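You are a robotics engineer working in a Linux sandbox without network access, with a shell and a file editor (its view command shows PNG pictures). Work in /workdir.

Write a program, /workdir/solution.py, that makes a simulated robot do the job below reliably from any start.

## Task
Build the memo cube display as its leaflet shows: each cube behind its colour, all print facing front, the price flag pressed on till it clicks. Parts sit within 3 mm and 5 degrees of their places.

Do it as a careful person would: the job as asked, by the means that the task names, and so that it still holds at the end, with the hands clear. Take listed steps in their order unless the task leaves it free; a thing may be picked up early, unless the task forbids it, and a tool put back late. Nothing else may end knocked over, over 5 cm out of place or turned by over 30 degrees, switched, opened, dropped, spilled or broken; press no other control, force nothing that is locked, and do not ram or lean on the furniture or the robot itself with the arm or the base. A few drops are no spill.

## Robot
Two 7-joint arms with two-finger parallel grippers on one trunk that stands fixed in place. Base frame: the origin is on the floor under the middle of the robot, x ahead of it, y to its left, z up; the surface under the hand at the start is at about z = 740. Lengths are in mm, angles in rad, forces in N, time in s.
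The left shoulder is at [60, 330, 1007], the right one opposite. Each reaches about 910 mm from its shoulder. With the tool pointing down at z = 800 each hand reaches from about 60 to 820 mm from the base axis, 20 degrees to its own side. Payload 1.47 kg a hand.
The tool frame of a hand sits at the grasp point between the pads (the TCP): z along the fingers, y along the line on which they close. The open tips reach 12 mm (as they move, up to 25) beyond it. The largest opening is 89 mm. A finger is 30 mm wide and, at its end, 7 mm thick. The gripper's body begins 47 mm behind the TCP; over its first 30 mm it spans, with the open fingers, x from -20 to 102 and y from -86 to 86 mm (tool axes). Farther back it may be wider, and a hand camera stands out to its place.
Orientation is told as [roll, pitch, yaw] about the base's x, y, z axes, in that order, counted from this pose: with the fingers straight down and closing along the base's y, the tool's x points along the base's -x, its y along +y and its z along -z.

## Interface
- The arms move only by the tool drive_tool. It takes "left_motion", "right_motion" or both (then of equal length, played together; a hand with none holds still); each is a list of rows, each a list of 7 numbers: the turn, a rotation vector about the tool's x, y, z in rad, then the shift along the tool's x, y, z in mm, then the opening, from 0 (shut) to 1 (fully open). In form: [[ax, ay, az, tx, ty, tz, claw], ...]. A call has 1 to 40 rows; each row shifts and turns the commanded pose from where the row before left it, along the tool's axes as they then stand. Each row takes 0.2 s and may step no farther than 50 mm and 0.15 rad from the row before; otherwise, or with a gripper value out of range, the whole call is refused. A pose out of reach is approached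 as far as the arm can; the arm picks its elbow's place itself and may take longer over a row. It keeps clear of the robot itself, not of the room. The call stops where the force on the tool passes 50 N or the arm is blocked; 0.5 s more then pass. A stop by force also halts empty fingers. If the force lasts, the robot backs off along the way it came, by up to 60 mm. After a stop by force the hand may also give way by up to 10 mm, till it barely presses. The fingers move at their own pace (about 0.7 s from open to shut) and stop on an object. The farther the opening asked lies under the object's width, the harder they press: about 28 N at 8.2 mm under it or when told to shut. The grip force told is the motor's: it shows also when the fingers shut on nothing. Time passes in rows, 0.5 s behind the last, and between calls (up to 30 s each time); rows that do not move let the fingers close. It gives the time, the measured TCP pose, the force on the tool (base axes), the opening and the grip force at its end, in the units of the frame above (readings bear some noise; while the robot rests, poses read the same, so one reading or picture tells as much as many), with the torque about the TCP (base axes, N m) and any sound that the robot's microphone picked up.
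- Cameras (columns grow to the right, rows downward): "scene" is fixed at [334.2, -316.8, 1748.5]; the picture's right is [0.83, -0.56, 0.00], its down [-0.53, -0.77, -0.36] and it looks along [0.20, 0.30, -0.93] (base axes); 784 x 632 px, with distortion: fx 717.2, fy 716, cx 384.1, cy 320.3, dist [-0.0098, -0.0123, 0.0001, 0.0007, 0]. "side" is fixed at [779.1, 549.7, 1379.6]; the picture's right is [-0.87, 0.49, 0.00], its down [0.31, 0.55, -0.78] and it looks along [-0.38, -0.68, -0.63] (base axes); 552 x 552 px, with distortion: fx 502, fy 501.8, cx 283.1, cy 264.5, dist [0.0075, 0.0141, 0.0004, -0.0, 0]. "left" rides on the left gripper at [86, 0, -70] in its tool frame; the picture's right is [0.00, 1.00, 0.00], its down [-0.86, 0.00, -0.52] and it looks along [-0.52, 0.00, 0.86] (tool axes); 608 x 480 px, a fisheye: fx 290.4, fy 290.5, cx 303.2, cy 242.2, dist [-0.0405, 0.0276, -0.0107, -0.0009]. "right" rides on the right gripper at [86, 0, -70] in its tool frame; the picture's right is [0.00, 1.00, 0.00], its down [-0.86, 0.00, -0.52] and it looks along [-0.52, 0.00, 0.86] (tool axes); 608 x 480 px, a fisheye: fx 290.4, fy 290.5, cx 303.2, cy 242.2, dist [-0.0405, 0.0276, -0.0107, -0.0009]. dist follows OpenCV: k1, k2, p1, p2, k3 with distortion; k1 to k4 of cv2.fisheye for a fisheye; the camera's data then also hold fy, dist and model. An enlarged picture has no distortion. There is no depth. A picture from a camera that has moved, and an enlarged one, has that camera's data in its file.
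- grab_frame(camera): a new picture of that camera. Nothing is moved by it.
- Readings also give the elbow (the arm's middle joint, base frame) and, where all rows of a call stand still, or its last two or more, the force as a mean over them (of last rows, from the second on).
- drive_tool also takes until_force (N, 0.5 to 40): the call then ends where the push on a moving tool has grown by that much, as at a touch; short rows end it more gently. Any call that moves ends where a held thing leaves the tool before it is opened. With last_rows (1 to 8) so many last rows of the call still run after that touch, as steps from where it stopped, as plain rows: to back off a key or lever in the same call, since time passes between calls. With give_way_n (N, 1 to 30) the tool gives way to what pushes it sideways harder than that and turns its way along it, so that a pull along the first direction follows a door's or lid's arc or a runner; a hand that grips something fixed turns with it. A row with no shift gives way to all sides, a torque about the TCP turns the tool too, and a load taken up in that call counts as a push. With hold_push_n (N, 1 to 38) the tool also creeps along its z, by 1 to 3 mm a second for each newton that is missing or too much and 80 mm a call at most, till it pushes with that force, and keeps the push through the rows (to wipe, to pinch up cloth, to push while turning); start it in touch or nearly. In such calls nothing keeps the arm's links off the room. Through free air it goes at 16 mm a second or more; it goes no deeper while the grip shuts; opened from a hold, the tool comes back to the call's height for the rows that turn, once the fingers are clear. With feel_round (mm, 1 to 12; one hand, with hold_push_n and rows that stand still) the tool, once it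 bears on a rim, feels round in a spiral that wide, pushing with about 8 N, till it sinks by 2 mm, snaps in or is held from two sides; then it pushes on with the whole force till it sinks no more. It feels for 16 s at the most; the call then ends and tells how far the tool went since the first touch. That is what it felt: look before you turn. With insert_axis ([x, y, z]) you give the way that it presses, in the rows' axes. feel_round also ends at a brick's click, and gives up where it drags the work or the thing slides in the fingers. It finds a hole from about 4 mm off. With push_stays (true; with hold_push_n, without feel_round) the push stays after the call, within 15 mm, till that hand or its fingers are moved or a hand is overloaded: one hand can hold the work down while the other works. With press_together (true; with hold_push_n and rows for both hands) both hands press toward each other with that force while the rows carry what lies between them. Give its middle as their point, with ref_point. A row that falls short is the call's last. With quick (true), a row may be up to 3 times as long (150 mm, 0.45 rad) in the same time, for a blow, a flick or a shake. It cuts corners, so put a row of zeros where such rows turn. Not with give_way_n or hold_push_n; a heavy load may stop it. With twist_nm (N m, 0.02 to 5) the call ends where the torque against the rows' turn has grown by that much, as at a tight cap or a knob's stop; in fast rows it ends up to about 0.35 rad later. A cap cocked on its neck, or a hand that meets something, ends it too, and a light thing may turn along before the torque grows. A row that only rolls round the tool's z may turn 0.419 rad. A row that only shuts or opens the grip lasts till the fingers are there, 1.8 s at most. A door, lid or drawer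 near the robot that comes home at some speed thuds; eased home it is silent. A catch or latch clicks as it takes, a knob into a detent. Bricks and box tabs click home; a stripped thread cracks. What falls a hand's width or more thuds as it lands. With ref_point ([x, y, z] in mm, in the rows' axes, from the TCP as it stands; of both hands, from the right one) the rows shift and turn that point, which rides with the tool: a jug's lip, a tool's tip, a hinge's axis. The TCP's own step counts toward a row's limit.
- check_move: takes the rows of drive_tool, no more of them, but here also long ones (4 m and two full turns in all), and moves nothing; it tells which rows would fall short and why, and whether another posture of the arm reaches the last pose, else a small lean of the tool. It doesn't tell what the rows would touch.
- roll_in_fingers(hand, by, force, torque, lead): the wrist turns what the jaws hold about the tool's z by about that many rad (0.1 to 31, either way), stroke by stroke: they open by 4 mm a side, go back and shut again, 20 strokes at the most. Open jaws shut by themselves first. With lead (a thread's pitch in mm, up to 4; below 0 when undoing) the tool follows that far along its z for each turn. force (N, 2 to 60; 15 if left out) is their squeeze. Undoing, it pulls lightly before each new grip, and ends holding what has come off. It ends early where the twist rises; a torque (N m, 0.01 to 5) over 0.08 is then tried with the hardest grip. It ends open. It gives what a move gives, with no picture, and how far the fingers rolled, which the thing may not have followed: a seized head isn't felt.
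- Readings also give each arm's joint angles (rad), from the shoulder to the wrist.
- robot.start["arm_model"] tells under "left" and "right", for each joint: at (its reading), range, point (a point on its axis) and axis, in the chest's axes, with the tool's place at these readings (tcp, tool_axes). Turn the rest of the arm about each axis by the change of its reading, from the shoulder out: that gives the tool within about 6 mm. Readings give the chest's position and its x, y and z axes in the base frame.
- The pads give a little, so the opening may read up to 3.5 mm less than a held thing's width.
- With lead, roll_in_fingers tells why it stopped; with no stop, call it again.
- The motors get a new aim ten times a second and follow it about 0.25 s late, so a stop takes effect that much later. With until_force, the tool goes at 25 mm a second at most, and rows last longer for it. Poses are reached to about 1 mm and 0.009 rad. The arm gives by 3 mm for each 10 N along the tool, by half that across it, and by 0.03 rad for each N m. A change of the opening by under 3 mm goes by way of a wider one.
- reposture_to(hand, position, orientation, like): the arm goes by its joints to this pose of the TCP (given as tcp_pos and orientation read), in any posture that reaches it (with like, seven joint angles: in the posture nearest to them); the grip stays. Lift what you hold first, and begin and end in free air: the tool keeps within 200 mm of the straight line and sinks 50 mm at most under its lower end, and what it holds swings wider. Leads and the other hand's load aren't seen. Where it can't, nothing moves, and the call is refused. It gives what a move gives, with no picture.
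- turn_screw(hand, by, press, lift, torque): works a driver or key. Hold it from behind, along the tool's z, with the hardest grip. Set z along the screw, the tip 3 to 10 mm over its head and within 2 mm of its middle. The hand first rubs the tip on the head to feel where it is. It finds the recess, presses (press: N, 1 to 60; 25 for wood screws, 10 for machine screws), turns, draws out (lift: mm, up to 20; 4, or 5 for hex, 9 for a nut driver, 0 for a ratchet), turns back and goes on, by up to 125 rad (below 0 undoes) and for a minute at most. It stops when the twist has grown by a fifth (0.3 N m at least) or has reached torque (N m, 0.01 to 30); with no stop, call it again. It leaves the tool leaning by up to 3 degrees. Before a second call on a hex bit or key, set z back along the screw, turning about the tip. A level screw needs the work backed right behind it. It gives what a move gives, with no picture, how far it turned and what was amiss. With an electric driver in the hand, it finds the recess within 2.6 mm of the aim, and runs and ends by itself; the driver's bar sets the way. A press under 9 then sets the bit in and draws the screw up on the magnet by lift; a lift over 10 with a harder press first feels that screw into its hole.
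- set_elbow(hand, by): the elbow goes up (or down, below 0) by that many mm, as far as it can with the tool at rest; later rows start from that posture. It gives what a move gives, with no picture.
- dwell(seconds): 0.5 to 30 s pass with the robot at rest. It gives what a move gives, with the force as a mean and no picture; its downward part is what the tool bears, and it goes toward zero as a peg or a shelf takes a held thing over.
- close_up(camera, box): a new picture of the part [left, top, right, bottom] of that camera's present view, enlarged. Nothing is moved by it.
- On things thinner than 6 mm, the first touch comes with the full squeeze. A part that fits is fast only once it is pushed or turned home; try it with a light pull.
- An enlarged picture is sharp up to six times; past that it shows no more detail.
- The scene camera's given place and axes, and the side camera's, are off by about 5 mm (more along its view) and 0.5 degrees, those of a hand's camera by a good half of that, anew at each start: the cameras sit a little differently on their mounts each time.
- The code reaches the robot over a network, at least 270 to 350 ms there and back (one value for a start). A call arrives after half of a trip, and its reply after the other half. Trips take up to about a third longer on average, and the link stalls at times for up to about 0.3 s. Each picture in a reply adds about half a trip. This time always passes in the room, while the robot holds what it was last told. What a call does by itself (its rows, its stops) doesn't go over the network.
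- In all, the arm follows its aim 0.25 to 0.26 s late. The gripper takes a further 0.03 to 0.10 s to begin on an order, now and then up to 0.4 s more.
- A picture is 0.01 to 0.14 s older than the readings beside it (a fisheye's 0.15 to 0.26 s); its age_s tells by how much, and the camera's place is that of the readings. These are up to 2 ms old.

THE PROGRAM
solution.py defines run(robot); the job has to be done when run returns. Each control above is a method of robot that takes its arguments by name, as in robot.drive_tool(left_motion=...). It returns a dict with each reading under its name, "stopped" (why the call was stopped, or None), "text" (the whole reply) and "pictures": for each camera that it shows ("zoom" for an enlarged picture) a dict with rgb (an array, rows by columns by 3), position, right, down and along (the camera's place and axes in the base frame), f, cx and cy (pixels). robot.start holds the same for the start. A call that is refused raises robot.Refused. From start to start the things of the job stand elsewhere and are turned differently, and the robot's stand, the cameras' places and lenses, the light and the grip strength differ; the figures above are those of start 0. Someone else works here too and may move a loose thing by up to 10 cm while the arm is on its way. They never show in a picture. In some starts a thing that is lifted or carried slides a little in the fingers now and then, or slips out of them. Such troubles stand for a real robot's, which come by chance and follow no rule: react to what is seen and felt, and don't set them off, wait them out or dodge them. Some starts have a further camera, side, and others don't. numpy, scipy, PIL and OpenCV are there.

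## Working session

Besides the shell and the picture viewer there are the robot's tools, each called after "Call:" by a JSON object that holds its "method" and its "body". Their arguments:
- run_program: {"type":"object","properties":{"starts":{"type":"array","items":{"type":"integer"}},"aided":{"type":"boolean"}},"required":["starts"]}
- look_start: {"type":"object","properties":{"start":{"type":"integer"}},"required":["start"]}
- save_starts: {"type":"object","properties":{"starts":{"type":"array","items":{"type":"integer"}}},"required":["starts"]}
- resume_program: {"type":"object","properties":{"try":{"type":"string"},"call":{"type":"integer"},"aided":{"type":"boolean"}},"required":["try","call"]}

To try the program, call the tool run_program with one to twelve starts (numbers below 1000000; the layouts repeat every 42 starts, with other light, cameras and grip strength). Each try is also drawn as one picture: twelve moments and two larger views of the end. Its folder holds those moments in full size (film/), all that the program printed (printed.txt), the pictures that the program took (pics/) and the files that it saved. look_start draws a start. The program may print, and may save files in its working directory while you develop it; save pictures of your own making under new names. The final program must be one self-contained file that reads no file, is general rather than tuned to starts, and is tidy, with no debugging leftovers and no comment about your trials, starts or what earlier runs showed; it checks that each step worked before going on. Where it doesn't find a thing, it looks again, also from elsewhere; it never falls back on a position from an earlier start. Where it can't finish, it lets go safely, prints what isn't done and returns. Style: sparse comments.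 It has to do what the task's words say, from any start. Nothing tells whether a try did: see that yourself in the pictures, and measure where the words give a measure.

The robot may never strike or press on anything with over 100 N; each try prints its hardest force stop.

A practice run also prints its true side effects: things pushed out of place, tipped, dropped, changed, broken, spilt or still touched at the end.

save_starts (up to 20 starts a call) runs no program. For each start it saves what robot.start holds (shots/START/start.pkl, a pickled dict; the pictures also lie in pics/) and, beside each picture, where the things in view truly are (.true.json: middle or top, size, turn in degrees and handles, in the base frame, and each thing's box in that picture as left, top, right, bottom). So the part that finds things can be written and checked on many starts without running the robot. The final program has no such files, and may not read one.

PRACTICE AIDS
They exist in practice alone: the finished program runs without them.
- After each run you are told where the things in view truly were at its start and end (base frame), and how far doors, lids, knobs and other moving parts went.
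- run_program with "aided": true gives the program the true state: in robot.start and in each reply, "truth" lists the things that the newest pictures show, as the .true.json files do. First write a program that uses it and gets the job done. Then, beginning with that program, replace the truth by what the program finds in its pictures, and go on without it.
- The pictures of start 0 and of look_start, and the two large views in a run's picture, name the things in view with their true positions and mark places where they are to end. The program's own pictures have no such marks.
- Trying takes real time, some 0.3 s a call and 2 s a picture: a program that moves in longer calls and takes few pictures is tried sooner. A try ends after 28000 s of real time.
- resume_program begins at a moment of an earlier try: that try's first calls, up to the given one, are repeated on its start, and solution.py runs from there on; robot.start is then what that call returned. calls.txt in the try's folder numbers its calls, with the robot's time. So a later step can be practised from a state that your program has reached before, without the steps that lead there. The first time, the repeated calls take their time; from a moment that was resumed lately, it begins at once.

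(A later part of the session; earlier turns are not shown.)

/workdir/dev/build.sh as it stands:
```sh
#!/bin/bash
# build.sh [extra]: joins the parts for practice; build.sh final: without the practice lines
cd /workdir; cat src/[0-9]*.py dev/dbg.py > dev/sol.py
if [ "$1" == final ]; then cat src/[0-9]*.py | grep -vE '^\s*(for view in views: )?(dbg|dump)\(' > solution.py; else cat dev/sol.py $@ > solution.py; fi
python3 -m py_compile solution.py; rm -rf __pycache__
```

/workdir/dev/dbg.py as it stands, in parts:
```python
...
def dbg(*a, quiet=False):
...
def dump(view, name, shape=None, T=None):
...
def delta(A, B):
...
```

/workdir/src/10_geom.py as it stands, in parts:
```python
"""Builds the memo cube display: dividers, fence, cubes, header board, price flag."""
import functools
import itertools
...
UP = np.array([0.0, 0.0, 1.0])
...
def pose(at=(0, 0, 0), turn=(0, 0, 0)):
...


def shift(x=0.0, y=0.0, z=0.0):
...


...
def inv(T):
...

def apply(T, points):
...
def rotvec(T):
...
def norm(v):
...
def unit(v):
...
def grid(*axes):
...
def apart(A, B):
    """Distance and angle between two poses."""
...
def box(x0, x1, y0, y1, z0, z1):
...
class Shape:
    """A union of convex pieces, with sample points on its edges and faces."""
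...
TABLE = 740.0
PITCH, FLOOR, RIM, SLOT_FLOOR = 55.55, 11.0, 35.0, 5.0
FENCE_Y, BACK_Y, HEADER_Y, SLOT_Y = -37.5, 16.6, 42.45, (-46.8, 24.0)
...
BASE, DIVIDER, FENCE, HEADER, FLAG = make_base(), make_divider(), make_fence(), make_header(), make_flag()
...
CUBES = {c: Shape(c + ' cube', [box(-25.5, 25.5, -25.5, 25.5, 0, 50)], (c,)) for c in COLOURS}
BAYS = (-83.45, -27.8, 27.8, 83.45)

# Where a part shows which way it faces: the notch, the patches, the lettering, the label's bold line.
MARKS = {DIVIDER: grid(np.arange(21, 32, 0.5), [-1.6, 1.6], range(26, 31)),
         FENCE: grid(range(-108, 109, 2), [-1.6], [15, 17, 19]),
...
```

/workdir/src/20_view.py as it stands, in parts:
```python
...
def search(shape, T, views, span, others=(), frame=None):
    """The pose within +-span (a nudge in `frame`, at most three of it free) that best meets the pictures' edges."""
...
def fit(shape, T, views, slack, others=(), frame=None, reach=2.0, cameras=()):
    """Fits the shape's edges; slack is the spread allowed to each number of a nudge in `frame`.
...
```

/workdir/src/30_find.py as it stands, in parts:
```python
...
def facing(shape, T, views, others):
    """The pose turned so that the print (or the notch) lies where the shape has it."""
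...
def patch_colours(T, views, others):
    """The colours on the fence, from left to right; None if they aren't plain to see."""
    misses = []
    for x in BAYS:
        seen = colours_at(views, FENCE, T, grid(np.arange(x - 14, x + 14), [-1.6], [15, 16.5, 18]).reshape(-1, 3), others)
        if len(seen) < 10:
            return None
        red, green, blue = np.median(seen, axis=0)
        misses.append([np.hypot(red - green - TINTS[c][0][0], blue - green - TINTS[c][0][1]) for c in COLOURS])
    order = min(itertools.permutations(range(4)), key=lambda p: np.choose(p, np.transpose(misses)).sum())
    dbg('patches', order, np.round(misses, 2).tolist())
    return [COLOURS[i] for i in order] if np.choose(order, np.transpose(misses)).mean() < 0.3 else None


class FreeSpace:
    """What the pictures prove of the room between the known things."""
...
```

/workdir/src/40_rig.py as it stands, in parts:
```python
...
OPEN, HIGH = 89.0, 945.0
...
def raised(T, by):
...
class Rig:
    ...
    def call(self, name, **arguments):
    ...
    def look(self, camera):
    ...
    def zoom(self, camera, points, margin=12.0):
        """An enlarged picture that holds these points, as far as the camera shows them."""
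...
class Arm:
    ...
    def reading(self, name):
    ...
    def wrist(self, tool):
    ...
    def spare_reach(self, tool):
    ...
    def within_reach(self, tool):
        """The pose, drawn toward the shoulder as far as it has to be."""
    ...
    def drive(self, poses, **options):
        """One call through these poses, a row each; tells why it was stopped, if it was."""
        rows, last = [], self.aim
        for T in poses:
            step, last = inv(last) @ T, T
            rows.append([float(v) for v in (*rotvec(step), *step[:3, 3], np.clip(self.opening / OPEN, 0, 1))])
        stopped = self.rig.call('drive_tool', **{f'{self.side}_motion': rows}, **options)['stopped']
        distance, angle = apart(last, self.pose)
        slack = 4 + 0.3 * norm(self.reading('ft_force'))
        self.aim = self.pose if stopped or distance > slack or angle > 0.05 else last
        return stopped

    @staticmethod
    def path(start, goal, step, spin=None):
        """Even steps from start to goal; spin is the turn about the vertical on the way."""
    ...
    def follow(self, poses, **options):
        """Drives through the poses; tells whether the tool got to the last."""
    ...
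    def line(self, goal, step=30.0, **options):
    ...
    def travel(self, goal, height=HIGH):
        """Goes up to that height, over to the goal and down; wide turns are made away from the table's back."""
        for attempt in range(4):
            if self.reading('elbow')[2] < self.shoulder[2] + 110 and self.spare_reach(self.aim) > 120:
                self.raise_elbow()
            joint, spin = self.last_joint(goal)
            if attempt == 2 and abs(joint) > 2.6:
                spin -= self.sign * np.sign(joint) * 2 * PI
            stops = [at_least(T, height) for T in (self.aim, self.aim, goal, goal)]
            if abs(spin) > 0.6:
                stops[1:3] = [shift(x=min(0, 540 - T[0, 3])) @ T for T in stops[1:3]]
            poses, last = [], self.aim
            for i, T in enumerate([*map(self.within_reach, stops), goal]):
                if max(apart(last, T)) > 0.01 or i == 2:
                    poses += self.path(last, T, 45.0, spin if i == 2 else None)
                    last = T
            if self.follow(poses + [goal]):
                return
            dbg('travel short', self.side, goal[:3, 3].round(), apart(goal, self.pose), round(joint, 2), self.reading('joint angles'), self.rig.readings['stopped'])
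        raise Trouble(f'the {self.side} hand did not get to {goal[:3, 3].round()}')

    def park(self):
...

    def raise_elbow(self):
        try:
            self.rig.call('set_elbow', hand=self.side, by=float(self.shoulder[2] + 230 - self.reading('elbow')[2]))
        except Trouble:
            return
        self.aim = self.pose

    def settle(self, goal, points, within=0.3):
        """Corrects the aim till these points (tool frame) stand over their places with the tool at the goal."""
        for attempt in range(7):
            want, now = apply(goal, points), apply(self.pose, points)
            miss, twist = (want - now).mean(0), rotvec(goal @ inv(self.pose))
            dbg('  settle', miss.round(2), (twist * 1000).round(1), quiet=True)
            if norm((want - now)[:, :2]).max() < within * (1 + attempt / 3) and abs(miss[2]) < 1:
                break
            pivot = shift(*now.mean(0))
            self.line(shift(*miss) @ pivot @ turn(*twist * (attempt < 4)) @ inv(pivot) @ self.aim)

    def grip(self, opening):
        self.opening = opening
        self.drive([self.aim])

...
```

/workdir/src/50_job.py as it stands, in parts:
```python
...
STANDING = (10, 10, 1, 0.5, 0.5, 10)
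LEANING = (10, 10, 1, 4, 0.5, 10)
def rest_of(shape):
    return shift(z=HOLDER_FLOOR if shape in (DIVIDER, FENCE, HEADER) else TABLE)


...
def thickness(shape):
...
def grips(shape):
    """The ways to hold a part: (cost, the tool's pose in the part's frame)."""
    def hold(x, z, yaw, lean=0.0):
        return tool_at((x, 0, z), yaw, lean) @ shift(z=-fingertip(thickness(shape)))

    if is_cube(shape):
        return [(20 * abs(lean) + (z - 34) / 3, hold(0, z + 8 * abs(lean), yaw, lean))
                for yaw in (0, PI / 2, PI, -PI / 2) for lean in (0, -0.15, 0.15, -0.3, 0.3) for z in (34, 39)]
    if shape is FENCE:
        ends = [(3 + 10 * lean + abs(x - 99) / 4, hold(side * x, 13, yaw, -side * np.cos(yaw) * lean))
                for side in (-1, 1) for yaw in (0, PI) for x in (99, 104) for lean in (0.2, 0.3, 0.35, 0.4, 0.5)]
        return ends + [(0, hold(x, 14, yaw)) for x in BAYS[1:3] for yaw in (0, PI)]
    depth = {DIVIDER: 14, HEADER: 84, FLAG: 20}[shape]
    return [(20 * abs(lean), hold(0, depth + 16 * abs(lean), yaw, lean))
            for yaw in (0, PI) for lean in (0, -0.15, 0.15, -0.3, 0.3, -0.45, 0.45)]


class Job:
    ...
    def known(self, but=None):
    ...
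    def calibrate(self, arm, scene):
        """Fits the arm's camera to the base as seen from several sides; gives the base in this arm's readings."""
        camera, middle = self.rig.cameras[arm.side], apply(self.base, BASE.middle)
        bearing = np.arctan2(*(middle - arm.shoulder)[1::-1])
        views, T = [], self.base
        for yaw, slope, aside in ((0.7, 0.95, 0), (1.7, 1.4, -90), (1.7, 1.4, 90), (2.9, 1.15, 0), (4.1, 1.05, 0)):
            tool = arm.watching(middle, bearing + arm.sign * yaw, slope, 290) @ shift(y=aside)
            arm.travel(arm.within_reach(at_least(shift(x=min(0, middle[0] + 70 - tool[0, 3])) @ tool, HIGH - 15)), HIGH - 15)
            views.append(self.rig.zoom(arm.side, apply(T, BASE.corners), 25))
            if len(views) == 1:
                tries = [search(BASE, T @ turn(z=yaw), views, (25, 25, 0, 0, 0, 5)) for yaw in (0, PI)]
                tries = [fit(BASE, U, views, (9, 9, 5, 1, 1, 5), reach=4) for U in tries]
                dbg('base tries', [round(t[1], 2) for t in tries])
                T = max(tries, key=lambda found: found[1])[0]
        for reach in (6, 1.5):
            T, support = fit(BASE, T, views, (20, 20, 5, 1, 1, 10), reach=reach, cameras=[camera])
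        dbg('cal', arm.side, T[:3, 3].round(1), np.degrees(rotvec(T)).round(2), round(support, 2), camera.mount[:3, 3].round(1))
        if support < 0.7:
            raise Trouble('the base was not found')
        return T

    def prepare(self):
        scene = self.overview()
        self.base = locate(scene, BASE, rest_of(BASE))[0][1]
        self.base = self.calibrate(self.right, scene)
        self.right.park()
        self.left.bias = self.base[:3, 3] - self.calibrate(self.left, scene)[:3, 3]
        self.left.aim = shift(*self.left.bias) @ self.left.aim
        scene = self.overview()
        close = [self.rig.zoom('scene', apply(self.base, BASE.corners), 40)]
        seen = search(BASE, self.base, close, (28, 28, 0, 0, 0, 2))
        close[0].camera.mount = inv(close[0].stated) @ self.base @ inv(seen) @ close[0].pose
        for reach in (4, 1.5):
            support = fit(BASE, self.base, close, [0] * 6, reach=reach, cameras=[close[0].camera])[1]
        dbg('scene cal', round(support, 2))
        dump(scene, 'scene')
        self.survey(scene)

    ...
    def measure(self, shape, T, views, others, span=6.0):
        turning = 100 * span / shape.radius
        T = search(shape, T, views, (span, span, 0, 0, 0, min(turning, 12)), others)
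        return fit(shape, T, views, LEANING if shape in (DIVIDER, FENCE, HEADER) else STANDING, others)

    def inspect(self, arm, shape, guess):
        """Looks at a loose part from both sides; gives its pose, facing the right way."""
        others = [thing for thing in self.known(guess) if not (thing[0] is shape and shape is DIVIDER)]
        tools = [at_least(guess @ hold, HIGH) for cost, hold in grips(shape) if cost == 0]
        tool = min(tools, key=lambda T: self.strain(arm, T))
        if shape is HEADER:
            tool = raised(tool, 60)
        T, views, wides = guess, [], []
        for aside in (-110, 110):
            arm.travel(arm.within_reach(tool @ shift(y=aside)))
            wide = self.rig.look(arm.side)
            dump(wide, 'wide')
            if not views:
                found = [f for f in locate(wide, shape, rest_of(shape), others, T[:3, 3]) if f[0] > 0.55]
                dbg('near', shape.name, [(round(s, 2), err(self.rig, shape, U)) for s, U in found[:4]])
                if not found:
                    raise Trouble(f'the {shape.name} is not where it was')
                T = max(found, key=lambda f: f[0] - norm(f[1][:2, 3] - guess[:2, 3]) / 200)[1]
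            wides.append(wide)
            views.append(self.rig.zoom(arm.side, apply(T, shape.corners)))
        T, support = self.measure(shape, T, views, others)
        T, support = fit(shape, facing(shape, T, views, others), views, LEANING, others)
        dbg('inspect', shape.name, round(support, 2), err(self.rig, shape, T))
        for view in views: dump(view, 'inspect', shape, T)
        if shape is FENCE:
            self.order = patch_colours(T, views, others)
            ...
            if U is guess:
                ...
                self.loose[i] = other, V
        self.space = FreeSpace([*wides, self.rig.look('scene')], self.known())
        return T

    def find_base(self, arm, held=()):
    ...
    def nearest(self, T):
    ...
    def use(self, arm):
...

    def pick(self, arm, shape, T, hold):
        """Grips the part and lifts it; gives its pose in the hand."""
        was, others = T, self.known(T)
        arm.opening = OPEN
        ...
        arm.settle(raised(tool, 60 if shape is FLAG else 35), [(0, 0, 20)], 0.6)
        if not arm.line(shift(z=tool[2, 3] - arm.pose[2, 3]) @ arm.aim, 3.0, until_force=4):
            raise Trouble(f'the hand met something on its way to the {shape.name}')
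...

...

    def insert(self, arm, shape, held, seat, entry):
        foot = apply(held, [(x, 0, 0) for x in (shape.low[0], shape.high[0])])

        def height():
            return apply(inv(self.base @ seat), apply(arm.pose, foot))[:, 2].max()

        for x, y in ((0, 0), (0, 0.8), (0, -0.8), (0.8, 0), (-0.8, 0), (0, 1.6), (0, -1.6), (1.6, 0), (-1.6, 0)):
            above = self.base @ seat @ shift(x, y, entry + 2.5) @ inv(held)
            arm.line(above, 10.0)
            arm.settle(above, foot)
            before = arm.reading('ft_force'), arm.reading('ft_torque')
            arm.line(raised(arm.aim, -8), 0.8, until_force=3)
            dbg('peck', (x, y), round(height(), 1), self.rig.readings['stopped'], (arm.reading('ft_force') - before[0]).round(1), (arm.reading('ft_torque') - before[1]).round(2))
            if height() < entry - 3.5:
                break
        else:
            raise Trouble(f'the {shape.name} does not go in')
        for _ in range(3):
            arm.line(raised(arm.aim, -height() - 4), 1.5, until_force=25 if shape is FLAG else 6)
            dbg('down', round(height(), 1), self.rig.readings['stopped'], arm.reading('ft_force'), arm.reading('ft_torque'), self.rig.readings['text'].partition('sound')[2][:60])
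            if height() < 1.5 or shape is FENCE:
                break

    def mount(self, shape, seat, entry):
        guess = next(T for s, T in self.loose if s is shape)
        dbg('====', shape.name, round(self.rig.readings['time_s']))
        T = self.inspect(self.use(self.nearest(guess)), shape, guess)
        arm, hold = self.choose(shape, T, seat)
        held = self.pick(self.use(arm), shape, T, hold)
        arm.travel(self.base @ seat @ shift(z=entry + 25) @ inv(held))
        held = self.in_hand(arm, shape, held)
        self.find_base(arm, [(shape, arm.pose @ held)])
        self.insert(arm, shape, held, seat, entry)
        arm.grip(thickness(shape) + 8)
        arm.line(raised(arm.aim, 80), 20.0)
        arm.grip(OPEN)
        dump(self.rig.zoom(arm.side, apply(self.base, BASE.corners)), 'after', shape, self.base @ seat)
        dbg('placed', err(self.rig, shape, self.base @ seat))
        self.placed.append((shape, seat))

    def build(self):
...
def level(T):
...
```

```bash
cd /workdir && python3 - <<'E'
g=open('src/10_geom.py').read()
g=g.replace("55.55, 11.0, 35.0, 5.0","55.55, 11.0, 35.0, 8.0")
g=g.replace('''BAYS = (''','''# The piece of its holder that hides a plate's foot, in the plate's frame.
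HOLDERS = {shape: Shape('holder', [box(-half, half, side * 2, side * 19, -6, top) for side in (-1, 1)], step=6.0)
           for shape, half, top in ((DIVIDER, 27.5, 10), (FENCE, 85, 12), (HEADER, 85, 12))}
BAYS = (''')
g=g.replace("DIVIDER: grid(np.arange(21, 32, 0.5), [-1.6, 1.6], range(26, 31))","DIVIDER: grid(np.arange(21, 32, 0.4), [-1.6, 1.6], range(22, 27))")
open('src/10_geom.py','w').write(g)

r=open('src/40_rig.py').read()
r=r.replace('''        distance, angle = apart(last, self.pose)
        slack = 4 + 0.3 * norm(self.reading('ft_force'))
        self.aim = self.pose if stopped or distance > slack or angle > 0.05 else last
        return stopped
''','''        if stopped and 'until_force' in options:
            way = unit(last[:3, 3] - self.aim[:3, 3])
            last = shift(*way * (way @ (self.pose - last)[:3, 3])) @ last
        elif stopped or 'hold_push_n' in options:
            last = self.pose
        distance, angle = apart(last, self.pose)
        self.aim = self.pose if distance > 4 + 0.3 * norm(self.reading('ft_force')) or angle > 0.05 else last
        return stopped
''')
r=r.replace('''            if self.reading('elbow')[2] < self.shoulder[2] + 110 and self.spare_reach(self.aim) > 120:
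                self.raise_elbow()
''','''            if self.aim[2, 3] > height - 80:
                self.raise_elbow()
''').replace('''            if self.follow(poses + [goal]):
                return
''','''            if self.follow(poses + [goal]):
                dbg('  at', self.side[0], goal[:3, 3].round(), round(joint, 2), self.reading('joint angles'), quiet=True)
                return
''')
old=r[r.index("    def raise_elbow(self):"):r.index("    def grip(self")]
new='''    def raise_elbow(self):
        """Brings the elbow back over the line from the shoulder to the wrist."""
        aside = unit(np.cross(self.wrist(self.aim), UP)) @ (self.reading('elbow') - self.shoulder)
        if abs(aside) > 70:
            with contextlib.suppress(Trouble):
                self.rig.call('set_elbow', hand=self.side, by=300.0)
                self.aim = self.pose
                dbg('  elbow', round(aside), self.reading('joint angles'), quiet=True)

    def settle(self, goal, points):
        """Moves to the goal so that these points (tool frame) stand over their places."""
        self.follow(self.path(self.aim, goal, 15.0) + [goal])
        for gain in (0.8, 0.5, 0.3):
            want, now = apply(goal, points).mean(0), apply(self.pose, points).mean(0)
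            twist = rotvec(goal @ inv(self.pose))
            dbg('  settle', (want - now).round(2), (twist * 1000).round(1), quiet=True)
            if norm(want - now) < 0.8 and norm(twist) < 0.009:
                break
            self.line(pose(now + gain * (want - now), gain * twist) @ shift(*-now) @ self.aim)

'''
r=r.replace(old,new)
open('src/40_rig.py','w').write(r)
g=open('src/10_geom.py').read()
open('src/10_geom.py','w').write(g.replace("import functools","import contextlib\nimport functools"))

j=open('src/50_job.py').read()
j=j.replace('''        ends = [(3 + 10 * lean + abs(x - 99) / 4, hold(side * x, 13, yaw, -side * np.cos(yaw) * lean))
                for side in (-1, 1) for yaw in (0, PI) for x in (99, 104) for lean in (0.2, 0.3, 0.35, 0.4, 0.5)]
''','''        ends = [(3 + 10 * lean + abs(x - 99) / 4, hold(x * np.cos(yaw), 13, yaw, -lean))
                for yaw in (0, PI) for x in (99, 104) for lean in (0.2, 0.3, 0.35, 0.4, 0.5)]
''')
j=j.replace('''        T, support = fit(BASE, T, views, (20, 20, 5, 1, 1, 10), reach=reach, cameras=[camera])
''','''        T, support = fit(BASE, T, views, (20, 20, 5, 1, 1, 10), reach=reach, cameras=[camera])
        for view in views: dump(view, 'cal' + arm.side, BASE, T)
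''')
j=j.replace('''        self.base = self.calibrate(self.right, scene)
        self.right.park()
        self.left.bias = self.base[:3, 3] - self.calibrate(self.left, scene)[:3, 3]
        self.left.aim = shift(*self.left.bias) @ self.left.aim
''','''        for arm in (self.right, self.left):
            T = self.calibrate(self.use(arm), scene)
            if arm is self.right:
                self.base = raised(T, TABLE - T[2, 3])
            arm.bias = self.base[:3, 3] - T[:3, 3]
            arm.aim = shift(*arm.bias) @ arm.aim
''')
j=j.replace('''        T = search(shape, T, views, (span, span, 0, 0, 0, min(turning, 12)), others)
        return fit(shape, T, views, LEANING if shape in (DIVIDER, FENCE, HEADER) else STANDING, others)
''','''        T = search(shape, T, views, (span, span, 0, 0, 0, min(turning, 12)), others + holder(shape, T))
        return fit(shape, T, views, LEANING if shape in HOLDERS else STANDING, others + holder(shape, T))
''')
j=j.replace("HOLDER_FLOOR if shape in (DIVIDER, FENCE, HEADER) else TABLE)\n","HOLDER_FLOOR if shape in HOLDERS else TABLE)\n\n\ndef holder(shape, T):\n    return [(HOLDERS[shape], level(T))] if shape in HOLDERS else []\n")
j=j.replace('''        for aside in (-110, 110):
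''','''        arm.opening = 0.0
        for aside in (-150, 150):
''')
j=j.replace('''        T, support = fit(shape, facing(shape, T, views, others), views, LEANING, others)
''','''        others += holder(shape, T)
        T, support = fit(shape, facing(shape, T, views, others), views, LEANING, others)
''')
j=j.replace('''        self.space = FreeSpace([*wides, self.rig.look('scene')], self.known())
        return T
''','''        self.space = FreeSpace([*wides, self.rig.look('scene')], self.known())
        return T, views
''').replace("T = self.inspect(self.use(self.nearest(guess)), shape, guess)","T, views = self.inspect(self.use(self.nearest(guess)), shape, guess)")
j=j.replace("self.pick(self.use(arm), shape, T, hold)","self.pick(self.use(arm), shape, T, hold, views)").replace("def pick(self, arm, shape, T, hold):","def pick(self, arm, shape, T, hold, views):")
old=j[j.index("        was, others = T, self.known(T)"):j.index("        if not arm.line(shift(z=tool")]
new='''        was, others = T, self.known(T) + holder(shape, T)
        arm.opening = thickness(shape) + 10
        arm.travel(arm.within_reach(raised(T @ hold, 85)))
        view = self.rig.zoom(arm.side, apply(T, shape.corners))
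        T, support = fit(shape, search(shape, T, [view], (3, 3, 0, 0, 0, 2), others), [view], (2, 2, 0.3, 0.5, 0.3, 2), others)
        dbg('hover', round(support, 2), delta(was, T))
        dump(view, 'hover', shape, T)
        tool = level(T) @ hold
        arm.settle(raised(tool, shape.high[2] - hold[2, 3] + 36), [(0, 0, 20)])
'''
j=j.replace(old,new)
old=j[j.index("    def insert(self"):j.index("    def mount(self")]
new='''    def insert(self, arm, shape, held, seat, entry):
        foot = apply(held, [(x, 0, 0) for x in (shape.low[0], shape.high[0])])

        def height():
            return apply(inv(self.base @ seat), apply(arm.pose, foot))[:, 2].max()

        arm.settle(self.base @ seat @ shift(z=entry + 3) @ inv(held), foot)
        arm.line(raised(arm.aim, -9), 1.0, until_force=4)
        dbg('peck', round(height() - entry, 1), delta(self.base @ seat, arm.pose @ held))
        if height() > entry - 3.5:
            arm.drive([arm.aim] * 2, hold_push_n=6, feel_round=4, insert_axis=[float(v) for v in -arm.aim[2, :3]])
            dbg('feel', delta(self.base @ seat, arm.pose @ held), self.rig.readings['stopped'], arm.reading('ft_force'), tail(self.rig))
        for _ in range(2):
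            if height() > 1.2:
                arm.line(raised(arm.aim, -height() - 4), 1.5, until_force=25 if shape is FLAG else 6)
                dbg('down', delta(self.base @ seat, arm.pose @ held), tail(self.rig))

    def insert_fence(self, arm, held, seat, entry):
        side = np.sign(inv(held)[0, 3])
        far, near = (-side * 111, 0, 0), (side * 111, 0, 0)
        goal = self.base @ seat

        def tool(far_z, near_z, far_y=0.0, near_y=0.0):
            return goal @ pose((0, (far_y + near_y) / 2, entry + (far_z + near_z) / 2),
                               (0, side * (far_z - near_z) / 222, side * (near_y - far_y) / 222)) @ inv(held)

        def state(name):
            dbg(name, (apply(inv(goal) @ arm.pose @ held, [far, near]) - [far, near] - UP * entry).round(1).tolist(),
                (arm.reading('ft_force') - force) @ goal[:3, :3], (arm.reading('ft_torque') - torque) @ goal[:3, :3])

        arm.settle(tool(4, 16), [apply(held, far)])
        fix = arm.aim @ inv(tool(4, 16))
        force, torque = arm.reading('ft_force'), arm.reading('ft_torque')
        state('above')
        for depth, ys in ((-3, [0] * 3), (-3, [0.5, 1, 1.5, 2, 2, 1.5, 1, 0.5, 0, -0.5, -1, -1.5, -2, -2, -1.5, -1, -0.5, 0, 0])):
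            arm.drive([fix @ tool(depth, depth + 12, y, y) for y in ys])
            state('far')
        arm.drive([fix @ tool(-z, 12 - z) for z in (4, 5, 6, 7, 8, 9, 9)])
        state('far deep')
        arm.drive([fix @ tool(-9, z) for z in (2, 1, 0, -1, -2, -2)])
        state('near')
        arm.drive([fix @ tool(-9, -2, 0, y) for y in [0.5, 1, 1.5, 2, 2, 1.5, 1, 0.5, 0, -0.5, -1, -1.5, -2, -2, -1.5, -1, -0.5, 0, 0]])
        state('near swept')
        arm.drive([fix @ tool(-9, z) for z in (-3, -4, -5, -5)])
        state('near deep')

'''
j=j.replace(old,new)
j=j.replace("        self.insert(arm, shape, held, seat, entry)\n","        if shape is FENCE:\n            self.insert_fence(arm, held, seat, entry)\n        else:\n            self.insert(arm, shape, held, seat, entry)\n")
j=j.replace("        arm.grip(OPEN)\n        dump","        dump")
open('src/50_job.py','w').write(j)
open('dev/dbg.py','a').write('''def tail(rig):
    return ' | '.join(l[:200] for l in rig.readings['text'].split('\\n') if not l.startswith(('left', 'right', 'chest', 'time_s', 'truth')))
''')
f=open('src/30_find.py').read()
open('src/30_find.py','w').write(f.replace("np.round(misses, 2).tolist()","np.round(np.array(misses, float), 2).tolist()"))
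E
dev/build.sh
```

```text
(no output)
```

Call:
{"method": "run_program", "body": {"starts": [0], "aided": true}}

```text
start 0: the program ran to its end; ended at 513 s after 240 calls; force stops 0; side effects: none; picture: runs/011_start0/film.png
truly, at the start (base frame, mm): display base middle [488.0, -96.0, 757.0], turned 104.0 degrees; divider middle [621.0, -138.0, 762.0], turned -77.0 degrees; divider middle [630.0, -177.0, 762.0], turned -77.0 degrees; divider middle [639.0, -216.0, 762.0], turned -77.0 degrees; front fence middle [581.0, -393.0, 758.0], turned 159.0 degrees; header board middle [565.0, -435.0, 808.0], turned 159.0 degrees; memo cube middle [710.0, 145.0, 765.0], turned 85.0 degrees; memo cube middle [606.0, 95.0, 765.0], turned -124.0 degrees; memo cube middle [510.0, 209.0, 765.0], turned 12.0 degrees; memo cube middle [474.0, 107.0, 765.0], turned -90.0 degrees; price flag middle [637.0, -303.0, 772.0], turned -69.0 degrees; marker cap middle [505.0, 270.0, 756.0], turned -90.0 degrees; board holder middle [572.0, -415.0, 749.0], turned 159.0 degrees; nib holder middle [575.0, 270.0, 766.0], turned -90.0 degrees; divider holder middle [630.0, -177.0, 748.0], turned -77.0 degrees; marker cap middle [505.0, 330.0, 756.0], turned -90.0 degrees
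truly, at the end (base frame, mm): display base middle [486.0, -106.0, 757.0], turned 102.0 degrees; divider middle [496.0, -47.0, 753.0], turned -75.0 degrees; divider middle [509.0, -158.0, 764.0], turned 103.0 degrees; divider middle [499.0, -112.0, 766.0], turned 12.0 degrees; front fence middle [523.0, -95.0, 779.0], turned 102.0 degrees; header board middle [565.0, -435.0, 808.0], turned 159.0 degrees; memo cube middle [514.0, -188.0, 787.0], turned 102.0 degrees; memo cube middle [503.0, -128.0, 794.0], turned 103.0 degrees; memo cube middle [488.0, -69.0, 779.0], turned 14.0 degrees; memo cube middle [462.0, 180.0, 765.0], turned -85.0 degrees; price flag middle [637.0, -303.0, 772.0], turned -69.0 degrees; marker cap middle [505.0, 270.0, 756.0], turned -90.0 degrees; nib holder middle [575.0, 270.0, 766.0], turned -90.0 degrees; marker cap middle [505.0, 330.0, 756.0], turned -90.0 degrees; nib holder middle [575.0, 330.0, 766.0], turned -90.0 degrees; ink cartridge middle [665.0, 285.0, 803.0], turned -90.0 degrees
not finished: the pink cube is not in the fingers
calls 240 cpu 30
```

```bash
cd /workdir; grep -vE "settle|  at |survey|near |neighbour" runs/011_start0/log.txt | cut -c1-230
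```

```text
[2]   elbow 178 [ 0.3  -0.34 -0.14  2.27 -0.05  1.21 -2.96]
[5]   elbow 75 [-0.46 -0.6  -0.15  2.25 -0.08  1.48 -2.52]
[7] base tries [(0.96), (0.41)]
[15] cal right [488.  -97.4 739.4] [ -0.05  -0.04 104.02] 0.9 [ 0.7 -0.4  1.4]
[17]   elbow -135 [-0.19 -0.64 -0.33  2.25 -0.19  1.51 -2.39]
[19] base tries [(0.96), (0.41)]
[27] cal left [489.8 -96.2 739.5] [ -0.11  -0.03 104.09] 0.89 [1.2 1.4 0.2]
[30] scene cal 0.93
[30] ==== divider 68
[31]   elbow 144 [-0.45 -0.59 -0.15  2.24 -0.09  1.49 -2.51]
[35]   elbow 71 [ 0.29  0.53  0.29  1.41 -0.16  1.23  0.37]
[38] facing divider [0.03 0.29]
[38] inspect divider 0.95 err [-0.4, -1.6, 0.7] 0 tilt 0
[39] options [((4.2), 'r', [0.0, 0.0, 39.0], (3.1)), ((6.5), 'r', [4.0, 0.0, 41.0], (-0.0)), ((7.2), 'r', [4.0, -0.0, 41.0], (3.1))]
[41] hover 0.97 [-0.5  -0.63 -0.08] [-0.08 -0.06  0.17]
[45] grip 3.1 24.5 [ 0.   0.7 -0.1] [ 0.49  0.14 -0.67] [ 0.23  0.23 -0.33]
[48] in hand 0.97 [-1.96 -1.9   0.67] [0.22 0.01 0.39] err [-0.6, -1.6, 0.7] 1 tilt 0
[49] base 0.95 [-0.29  0.35 -0.16] [-0.02 -0.02  0.  ]
[52] peck 0.7 [ 0.98  0.68 27.65] [ 0.27  0.15 -0.05]
[53] feel [-7.52 -9.92  0.96] [ 0.15  0.03 -0.97] None [2.4 3.9 5.9] the right tool went since the first touch: [-4.9, -11.5, 0.0]
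[56] placed err [4.2, 9.1, 0.3] 1 tilt 0
[56] ==== divider 143
[62] facing divider [0.02 0.23]
[62] inspect divider 0.85 err [-1.0, -1.3, 0.7] -1 tilt 4
[63] options [((4.7), 'r', [0.0, 0.0, 39.0], (3.1)), ((7.7), 'r', [-4.0, 0.0, 41.0], (3.1)), ((7.7), 'r', [4.0, -0.0, 41.0], (3.1))]
[65] hover 0.95 [-0.58 -0.25 -0.07] [ 0.26 -0.03  0.25]
[68] grip 2.8 25.5 [-0.8 -0.4 -0.7] [0.11 0.35 0.73] [ 0.23 -0.   -0.14]
[71] in hand 0.82 [ 0.18 -1.33 -0.9 ] [0.19 0.22 0.2 ] err [1.1, -1.2, -1.5] 0 tilt 0
[72] base 0.62 [-0.39  4.67  0.16] [-0.   -0.01 -1.72]
[75] peck -0.7 [ 0.24  1.   26.21] [-0.06  0.08  0.17]
[76] feel [ 0.04  2.92 25.71] [-0.06  0.53  0.17] None [-0.7 -0.2  6. ] the right tool went since the first touch: [-0.5, 1.7, -0.1]
[77] down [-0.39  2.25 26.01] [-0.06  0.19  0.17] stopped in row 4 (right hand): the force on the tool changed by as much as was asked; the commanded pose now lies on the row's line, as far along as the tool got
[78] down [-0.05  2.38 26.01] [-0.06  0.19  0.17] stopped in row 4 (right hand): the force on the tool changed by as much as was asked; the commanded pose now lies on the row's line, as far along as the tool got
[81] placed err [-2.6, -3.9, -15.5] 0 tilt 24
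[81] ==== divider 204
[87] facing divider [0.03 0.34]
[87] inspect divider 0.89 err [-0.5, -0.9, 0.7] -0 tilt 0
[88] options [((3.0), 'r', [4.0, 0.0, 41.0], (-0.0)), ((3.2), 'r', [0.0, 0.0, 39.0], (3.1)), ((5.1), 'r', [0.0, 0.0, 39.0], (-0.0))]
[90] hover 0.98 [ 0.05  0.   -0.13] [-0.19  0.02 -0.28]
[96] grip 2.9 25.4 [ 0.2 -0.2  0.5] [0.41 0.87 0.65] [ 0.14 -0.06  0.22]
[99] in hand 0.99 [-1.16 -1.22 -0.64] [-0.24 -0.08 -0.73] err [-0.1, -0.7, -0.3] -1 tilt 0
[100] base 0.67 [ 0.26 -0.52  0.39] [0.   0.03 0.01]
[103] peck -0.9 [ 0.09 -0.09 26.1 ] [ 0.17 -0.06  0.01]
[104] feel [ 1.37  0.18 25.81] [ 0.22  0.06 -0.28] None [0.  0.8 5. ] the right tool went since the first touch: [0.9, 0.3, -0.1]
[105] down [ 0.59 -0.58 25.23] [ 0.11  0.23 -0.15] stopped in row 4 (right hand): the force on the tool changed by as much as was asked; the commanded pose now lies on the row's line, as far along as the tool got
[106] down [ 1.3  -1.55 24.93] [ 0.11  0.23 -0.26] stopped in row 4 (right hand): the force on the tool changed by as much as was asked; the commanded pose now lies on the row's line, as far along as the tool got
[109] placed err [-4.0, -0.2, -14.1] -1 tilt 23
[109] ==== fence 264
[110]   elbow 89 [ 0.17  0.36  0.45  1.8  -0.1   1.15 -2.71]
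[116] facing fence [0.38 0.2 ]
[116] inspect fence 0.95 err [-0.6, -1.5, 0.4] -0 tilt 0
[116] patches (0, 1, 2, 3) [[0.2, 1.03, 0.62, 0.85], [0.73, 0.13, 0.31, 0.67], [0.24, 0.6, 0.19, 0.66], [0.76, 0.95, 0.79, 0.18]]
[117] options [((7.1), 'r', [109.0, 0.0, 36.0], (-0.0)), ((7.8), 'r', [113.0, 0.0, 36.0], (-0.0)), ((8.0), 'r', [111.0, 0.0, 35.0], (-0.0))]
[119] hover 0.82 [ 0.42 -0.05  0.01] [-0.14  0.    0.19]
[124] grip 2.5 25.5 [-0.5 -0.9  0.3] [ 0.29 -0.09 -0.11] [ 0.25 -0.11  0.08]
[127] in hand 0.99 [0.   1.31 0.01] [ 0.13  0.   -0.04] err [-1.3, -0.1, 0.9] -0 tilt 0
[128] base 0.86 [-0.92  0.19 -0.06] [ 0.02  0.03 -0.01]
[132] above [[0.4, 0.8, 3.4], [0.1, 0.1, 15.4]] [0. 0. 0.] [0. 0. 0.]
[133] far [[-0.0, 1.6, -3.3], [-0.4, 0.9, 8.7]] [-0.31 -0.03  0.5 ] [ 0.03 -0.05  0.05]
[134] far [[0.1, 2.0, -3.3], [-0.2, 1.8, 8.7]] [-0.38  0.59  0.5 ] [0.01 0.01 0.03]
[135] far deep [[0.7, 0.2, -7.1], [0.4, 0.2, 3.9]] [-1.14 -0.98  3.2 ] [0.   0.14 0.13]
[141] placed err [-2.6, 0.1, -15.6] 0 tilt 4
[141] ==== yellow cube 322
[143]   elbow -196 [-0.38 -0.59 -0.21  2.24 -0.11  1.48 -2.48]
[149] facing yellow cube [-0.15 -0.23 -0.38 -0.22]
[149] inspect yellow cube 0.66 err [-0.7, -0.7, -0.9] -0 tilt 0
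[150] options [((0.0), 'l', [0.0, 0.0, 57.0], (-0.0)), ((1.7), 'l', [0.0, 0.0, 62.0], (-0.0)), ((3.0), 'l', [3.0, 0.0, 58.0], (-0.0))]
[152] hover 0.98 [ 0.58  0.35 -0.53] [ 0.76 -0.13  0.01]
[158] grip 50.8 28.4 [ 0.8 -0.1 -0.4] [-0.32  0.42 -0.63] [-0.06  0.29 -0.01]
[161] in hand 0.95 [ 0.58 -1.29  0.06] [ 0.06 -0.88  0.11] err [-0.5, 0.3, -1.6] 0 tilt 0
[162] base 0.5 [ 0.07 -0.2  -0.06] [ 0.01 -0.09  0.05]
[167] peck -1.3 [-0.36 -0.39 28.69] [0.22 0.08 0.15]
[168] feel [ 0.22 -0.38 27.4 ] [-0.17 -0.04  2.45] None [ 1.4 -0.8  5.8] the left tool went since the first touch: [-0.6, 0.6, -1.2]
[169] down [ 0.01  0.45 26.09] [-0.12 -0.09  1.47] stopped in row 6 (left hand): the force on the tool changed by as much as was asked; the commanded pose now lies on the row's line, as far along as the tool got
[170] down [ 0.18  1.23 26.29] [-0.12 -0.09  1.47] stopped in row 6 (left hand): the force on the tool changed by as much as was asked; the commanded pose now lies on the row's line, as far along as the tool got
[173] placed err [-3.8, 8.8, -10.8] 0 tilt 45
[173] ==== blue cube 390
[174] travel short left [690. 217. 945.] ((8.101852736086489), (0.016009918653052718)) -0.4 [ 0.15  0.66  0.04  1.17 -0.02  1.31 -0.42] None
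[180] facing blue cube [-0.55 -0.56 -0.26 -0.55]
[180] inspect blue cube 0.8 err [-1.5, -1.2, -1.2] -0 tilt 0
[181] options [((0.8), 'l', [0.0, 0.0, 57.0], (3.1)), ((1.6), 'l', [0.0, 0.0, 57.0], (-0.0)), ((2.6), 'r', [0.0, 0.0, 57.0], (-0.0))]
[183] hover 0.99 [-0.84  0.61 -0.26] [0.26 0.39 0.09]
[189] grip 50.5 28.4 [0.  0.2 0.3] [0.06 0.8  0.1 ] [0.29 0.   0.01]
[192] in hand 1.0 [-0.4  -0.76  0.87] [-0.22  0.34 -0.31] err [-0.8, -2.5, -1.6] -0 tilt 0
[193] base 0.69 [ 0.55  0.67 -0.33] [0.01 0.04 0.03]
[196] peck -4.6 [-1.26 -0.78 25.39] [ 0.05 -0.05 -0.07]
[197] down [-1.16 -0.58 25.39] [ 0.05 -0.11 -0.07] stopped in row 4 (left hand): the force on the tool changed by as much as was asked; the commanded pose now lies on the row's line, as far along as the tool got
[198] down [-1.19 -0.27 25.49] [ 0.05 -0.11 -0.07] stopped in row 6 (left hand): the force on the tool changed by as much as was asked; the commanded pose now lies on the row's line, as far along as the tool got
[201] placed err [-4.4, 1.6, -18.1] 1 tilt 24
[201] ==== green cube 440
[207] facing green cube [-0.41 -0.27 -0.64 -0.27]
[207] inspect green cube 0.71 err [-0.5, -1.2, -0.7] 89 tilt 0
[208] options [((0.2), 'l', [0.0, 0.0, 57.0], (-0.0)), ((1.9), 'l', [0.0, 0.0, 62.0], (-0.0)), ((2.1), 'r', [0.0, 0.0, 57.0], (-0.0))]
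[210] hover 0.99 [ 1.27  0.29 -0.85] [ 0.23 -0.35  0.07]
[214] grip 50.8 27.9 [-0.8  1.1  0.2] [ 0.09 -0.18 -0.3 ] [-0.17  0.   -0.25]
[217] in hand 0.91 [ 0.9  -1.46 -0.17] [ 0.42 -0.74  0.53] err [-0.6, 0.7, -2.1] 90 tilt 0
[218] base 0.71 [ 0.43 -0.5   0.01] [ 0.   -0.    0.01]
[221] peck -5.9 [-0.02 -0.6  24.04] [ 0.17  0.07 -0.11]
[222] down [-0.83  0.45 22.73] [ 0.28  0.36 -0.29] stopped in row 5 (left hand): the force on the tool changed by as much as was asked; the commanded pose now lies on the row's line, as far along as the tool got
[223] down [-0.34 -0.67  9.05] [-0.29  0.08  0.29] stopped in row 13 (left hand): the force on the tool changed by as much as was asked; the commanded pose now lies on the row's line, as far along as the tool got
[226] placed err [-0.9, -0.6, -3.0] 88 tilt 0
[226] ==== pink cube 485
[232] facing pink cube [-0.49 -0.52 -0.21 -0.52]
[232] inspect pink cube 0.67 err [0.1, -1.7, -0.9] 1 tilt 0
[233] options [((0.0), 'l', [0.0, 0.0, 57.0], (-0.0)), ((0.0), 'l', [0.0, 0.0, 57.0], (3.1)), ((1.0), 'r', [0.0, 0.0, 57.0], (-0.0))]
[235] hover 0.81 [ 0.63 -0.71 -0.71] [-0.08  0.07 -0.4 ]
[240] grip 39.2 0.1 [ 0.5 -0.1 -0.3] [0.92 0.44 0.25] [-0.17 -0.29  0.06]
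```

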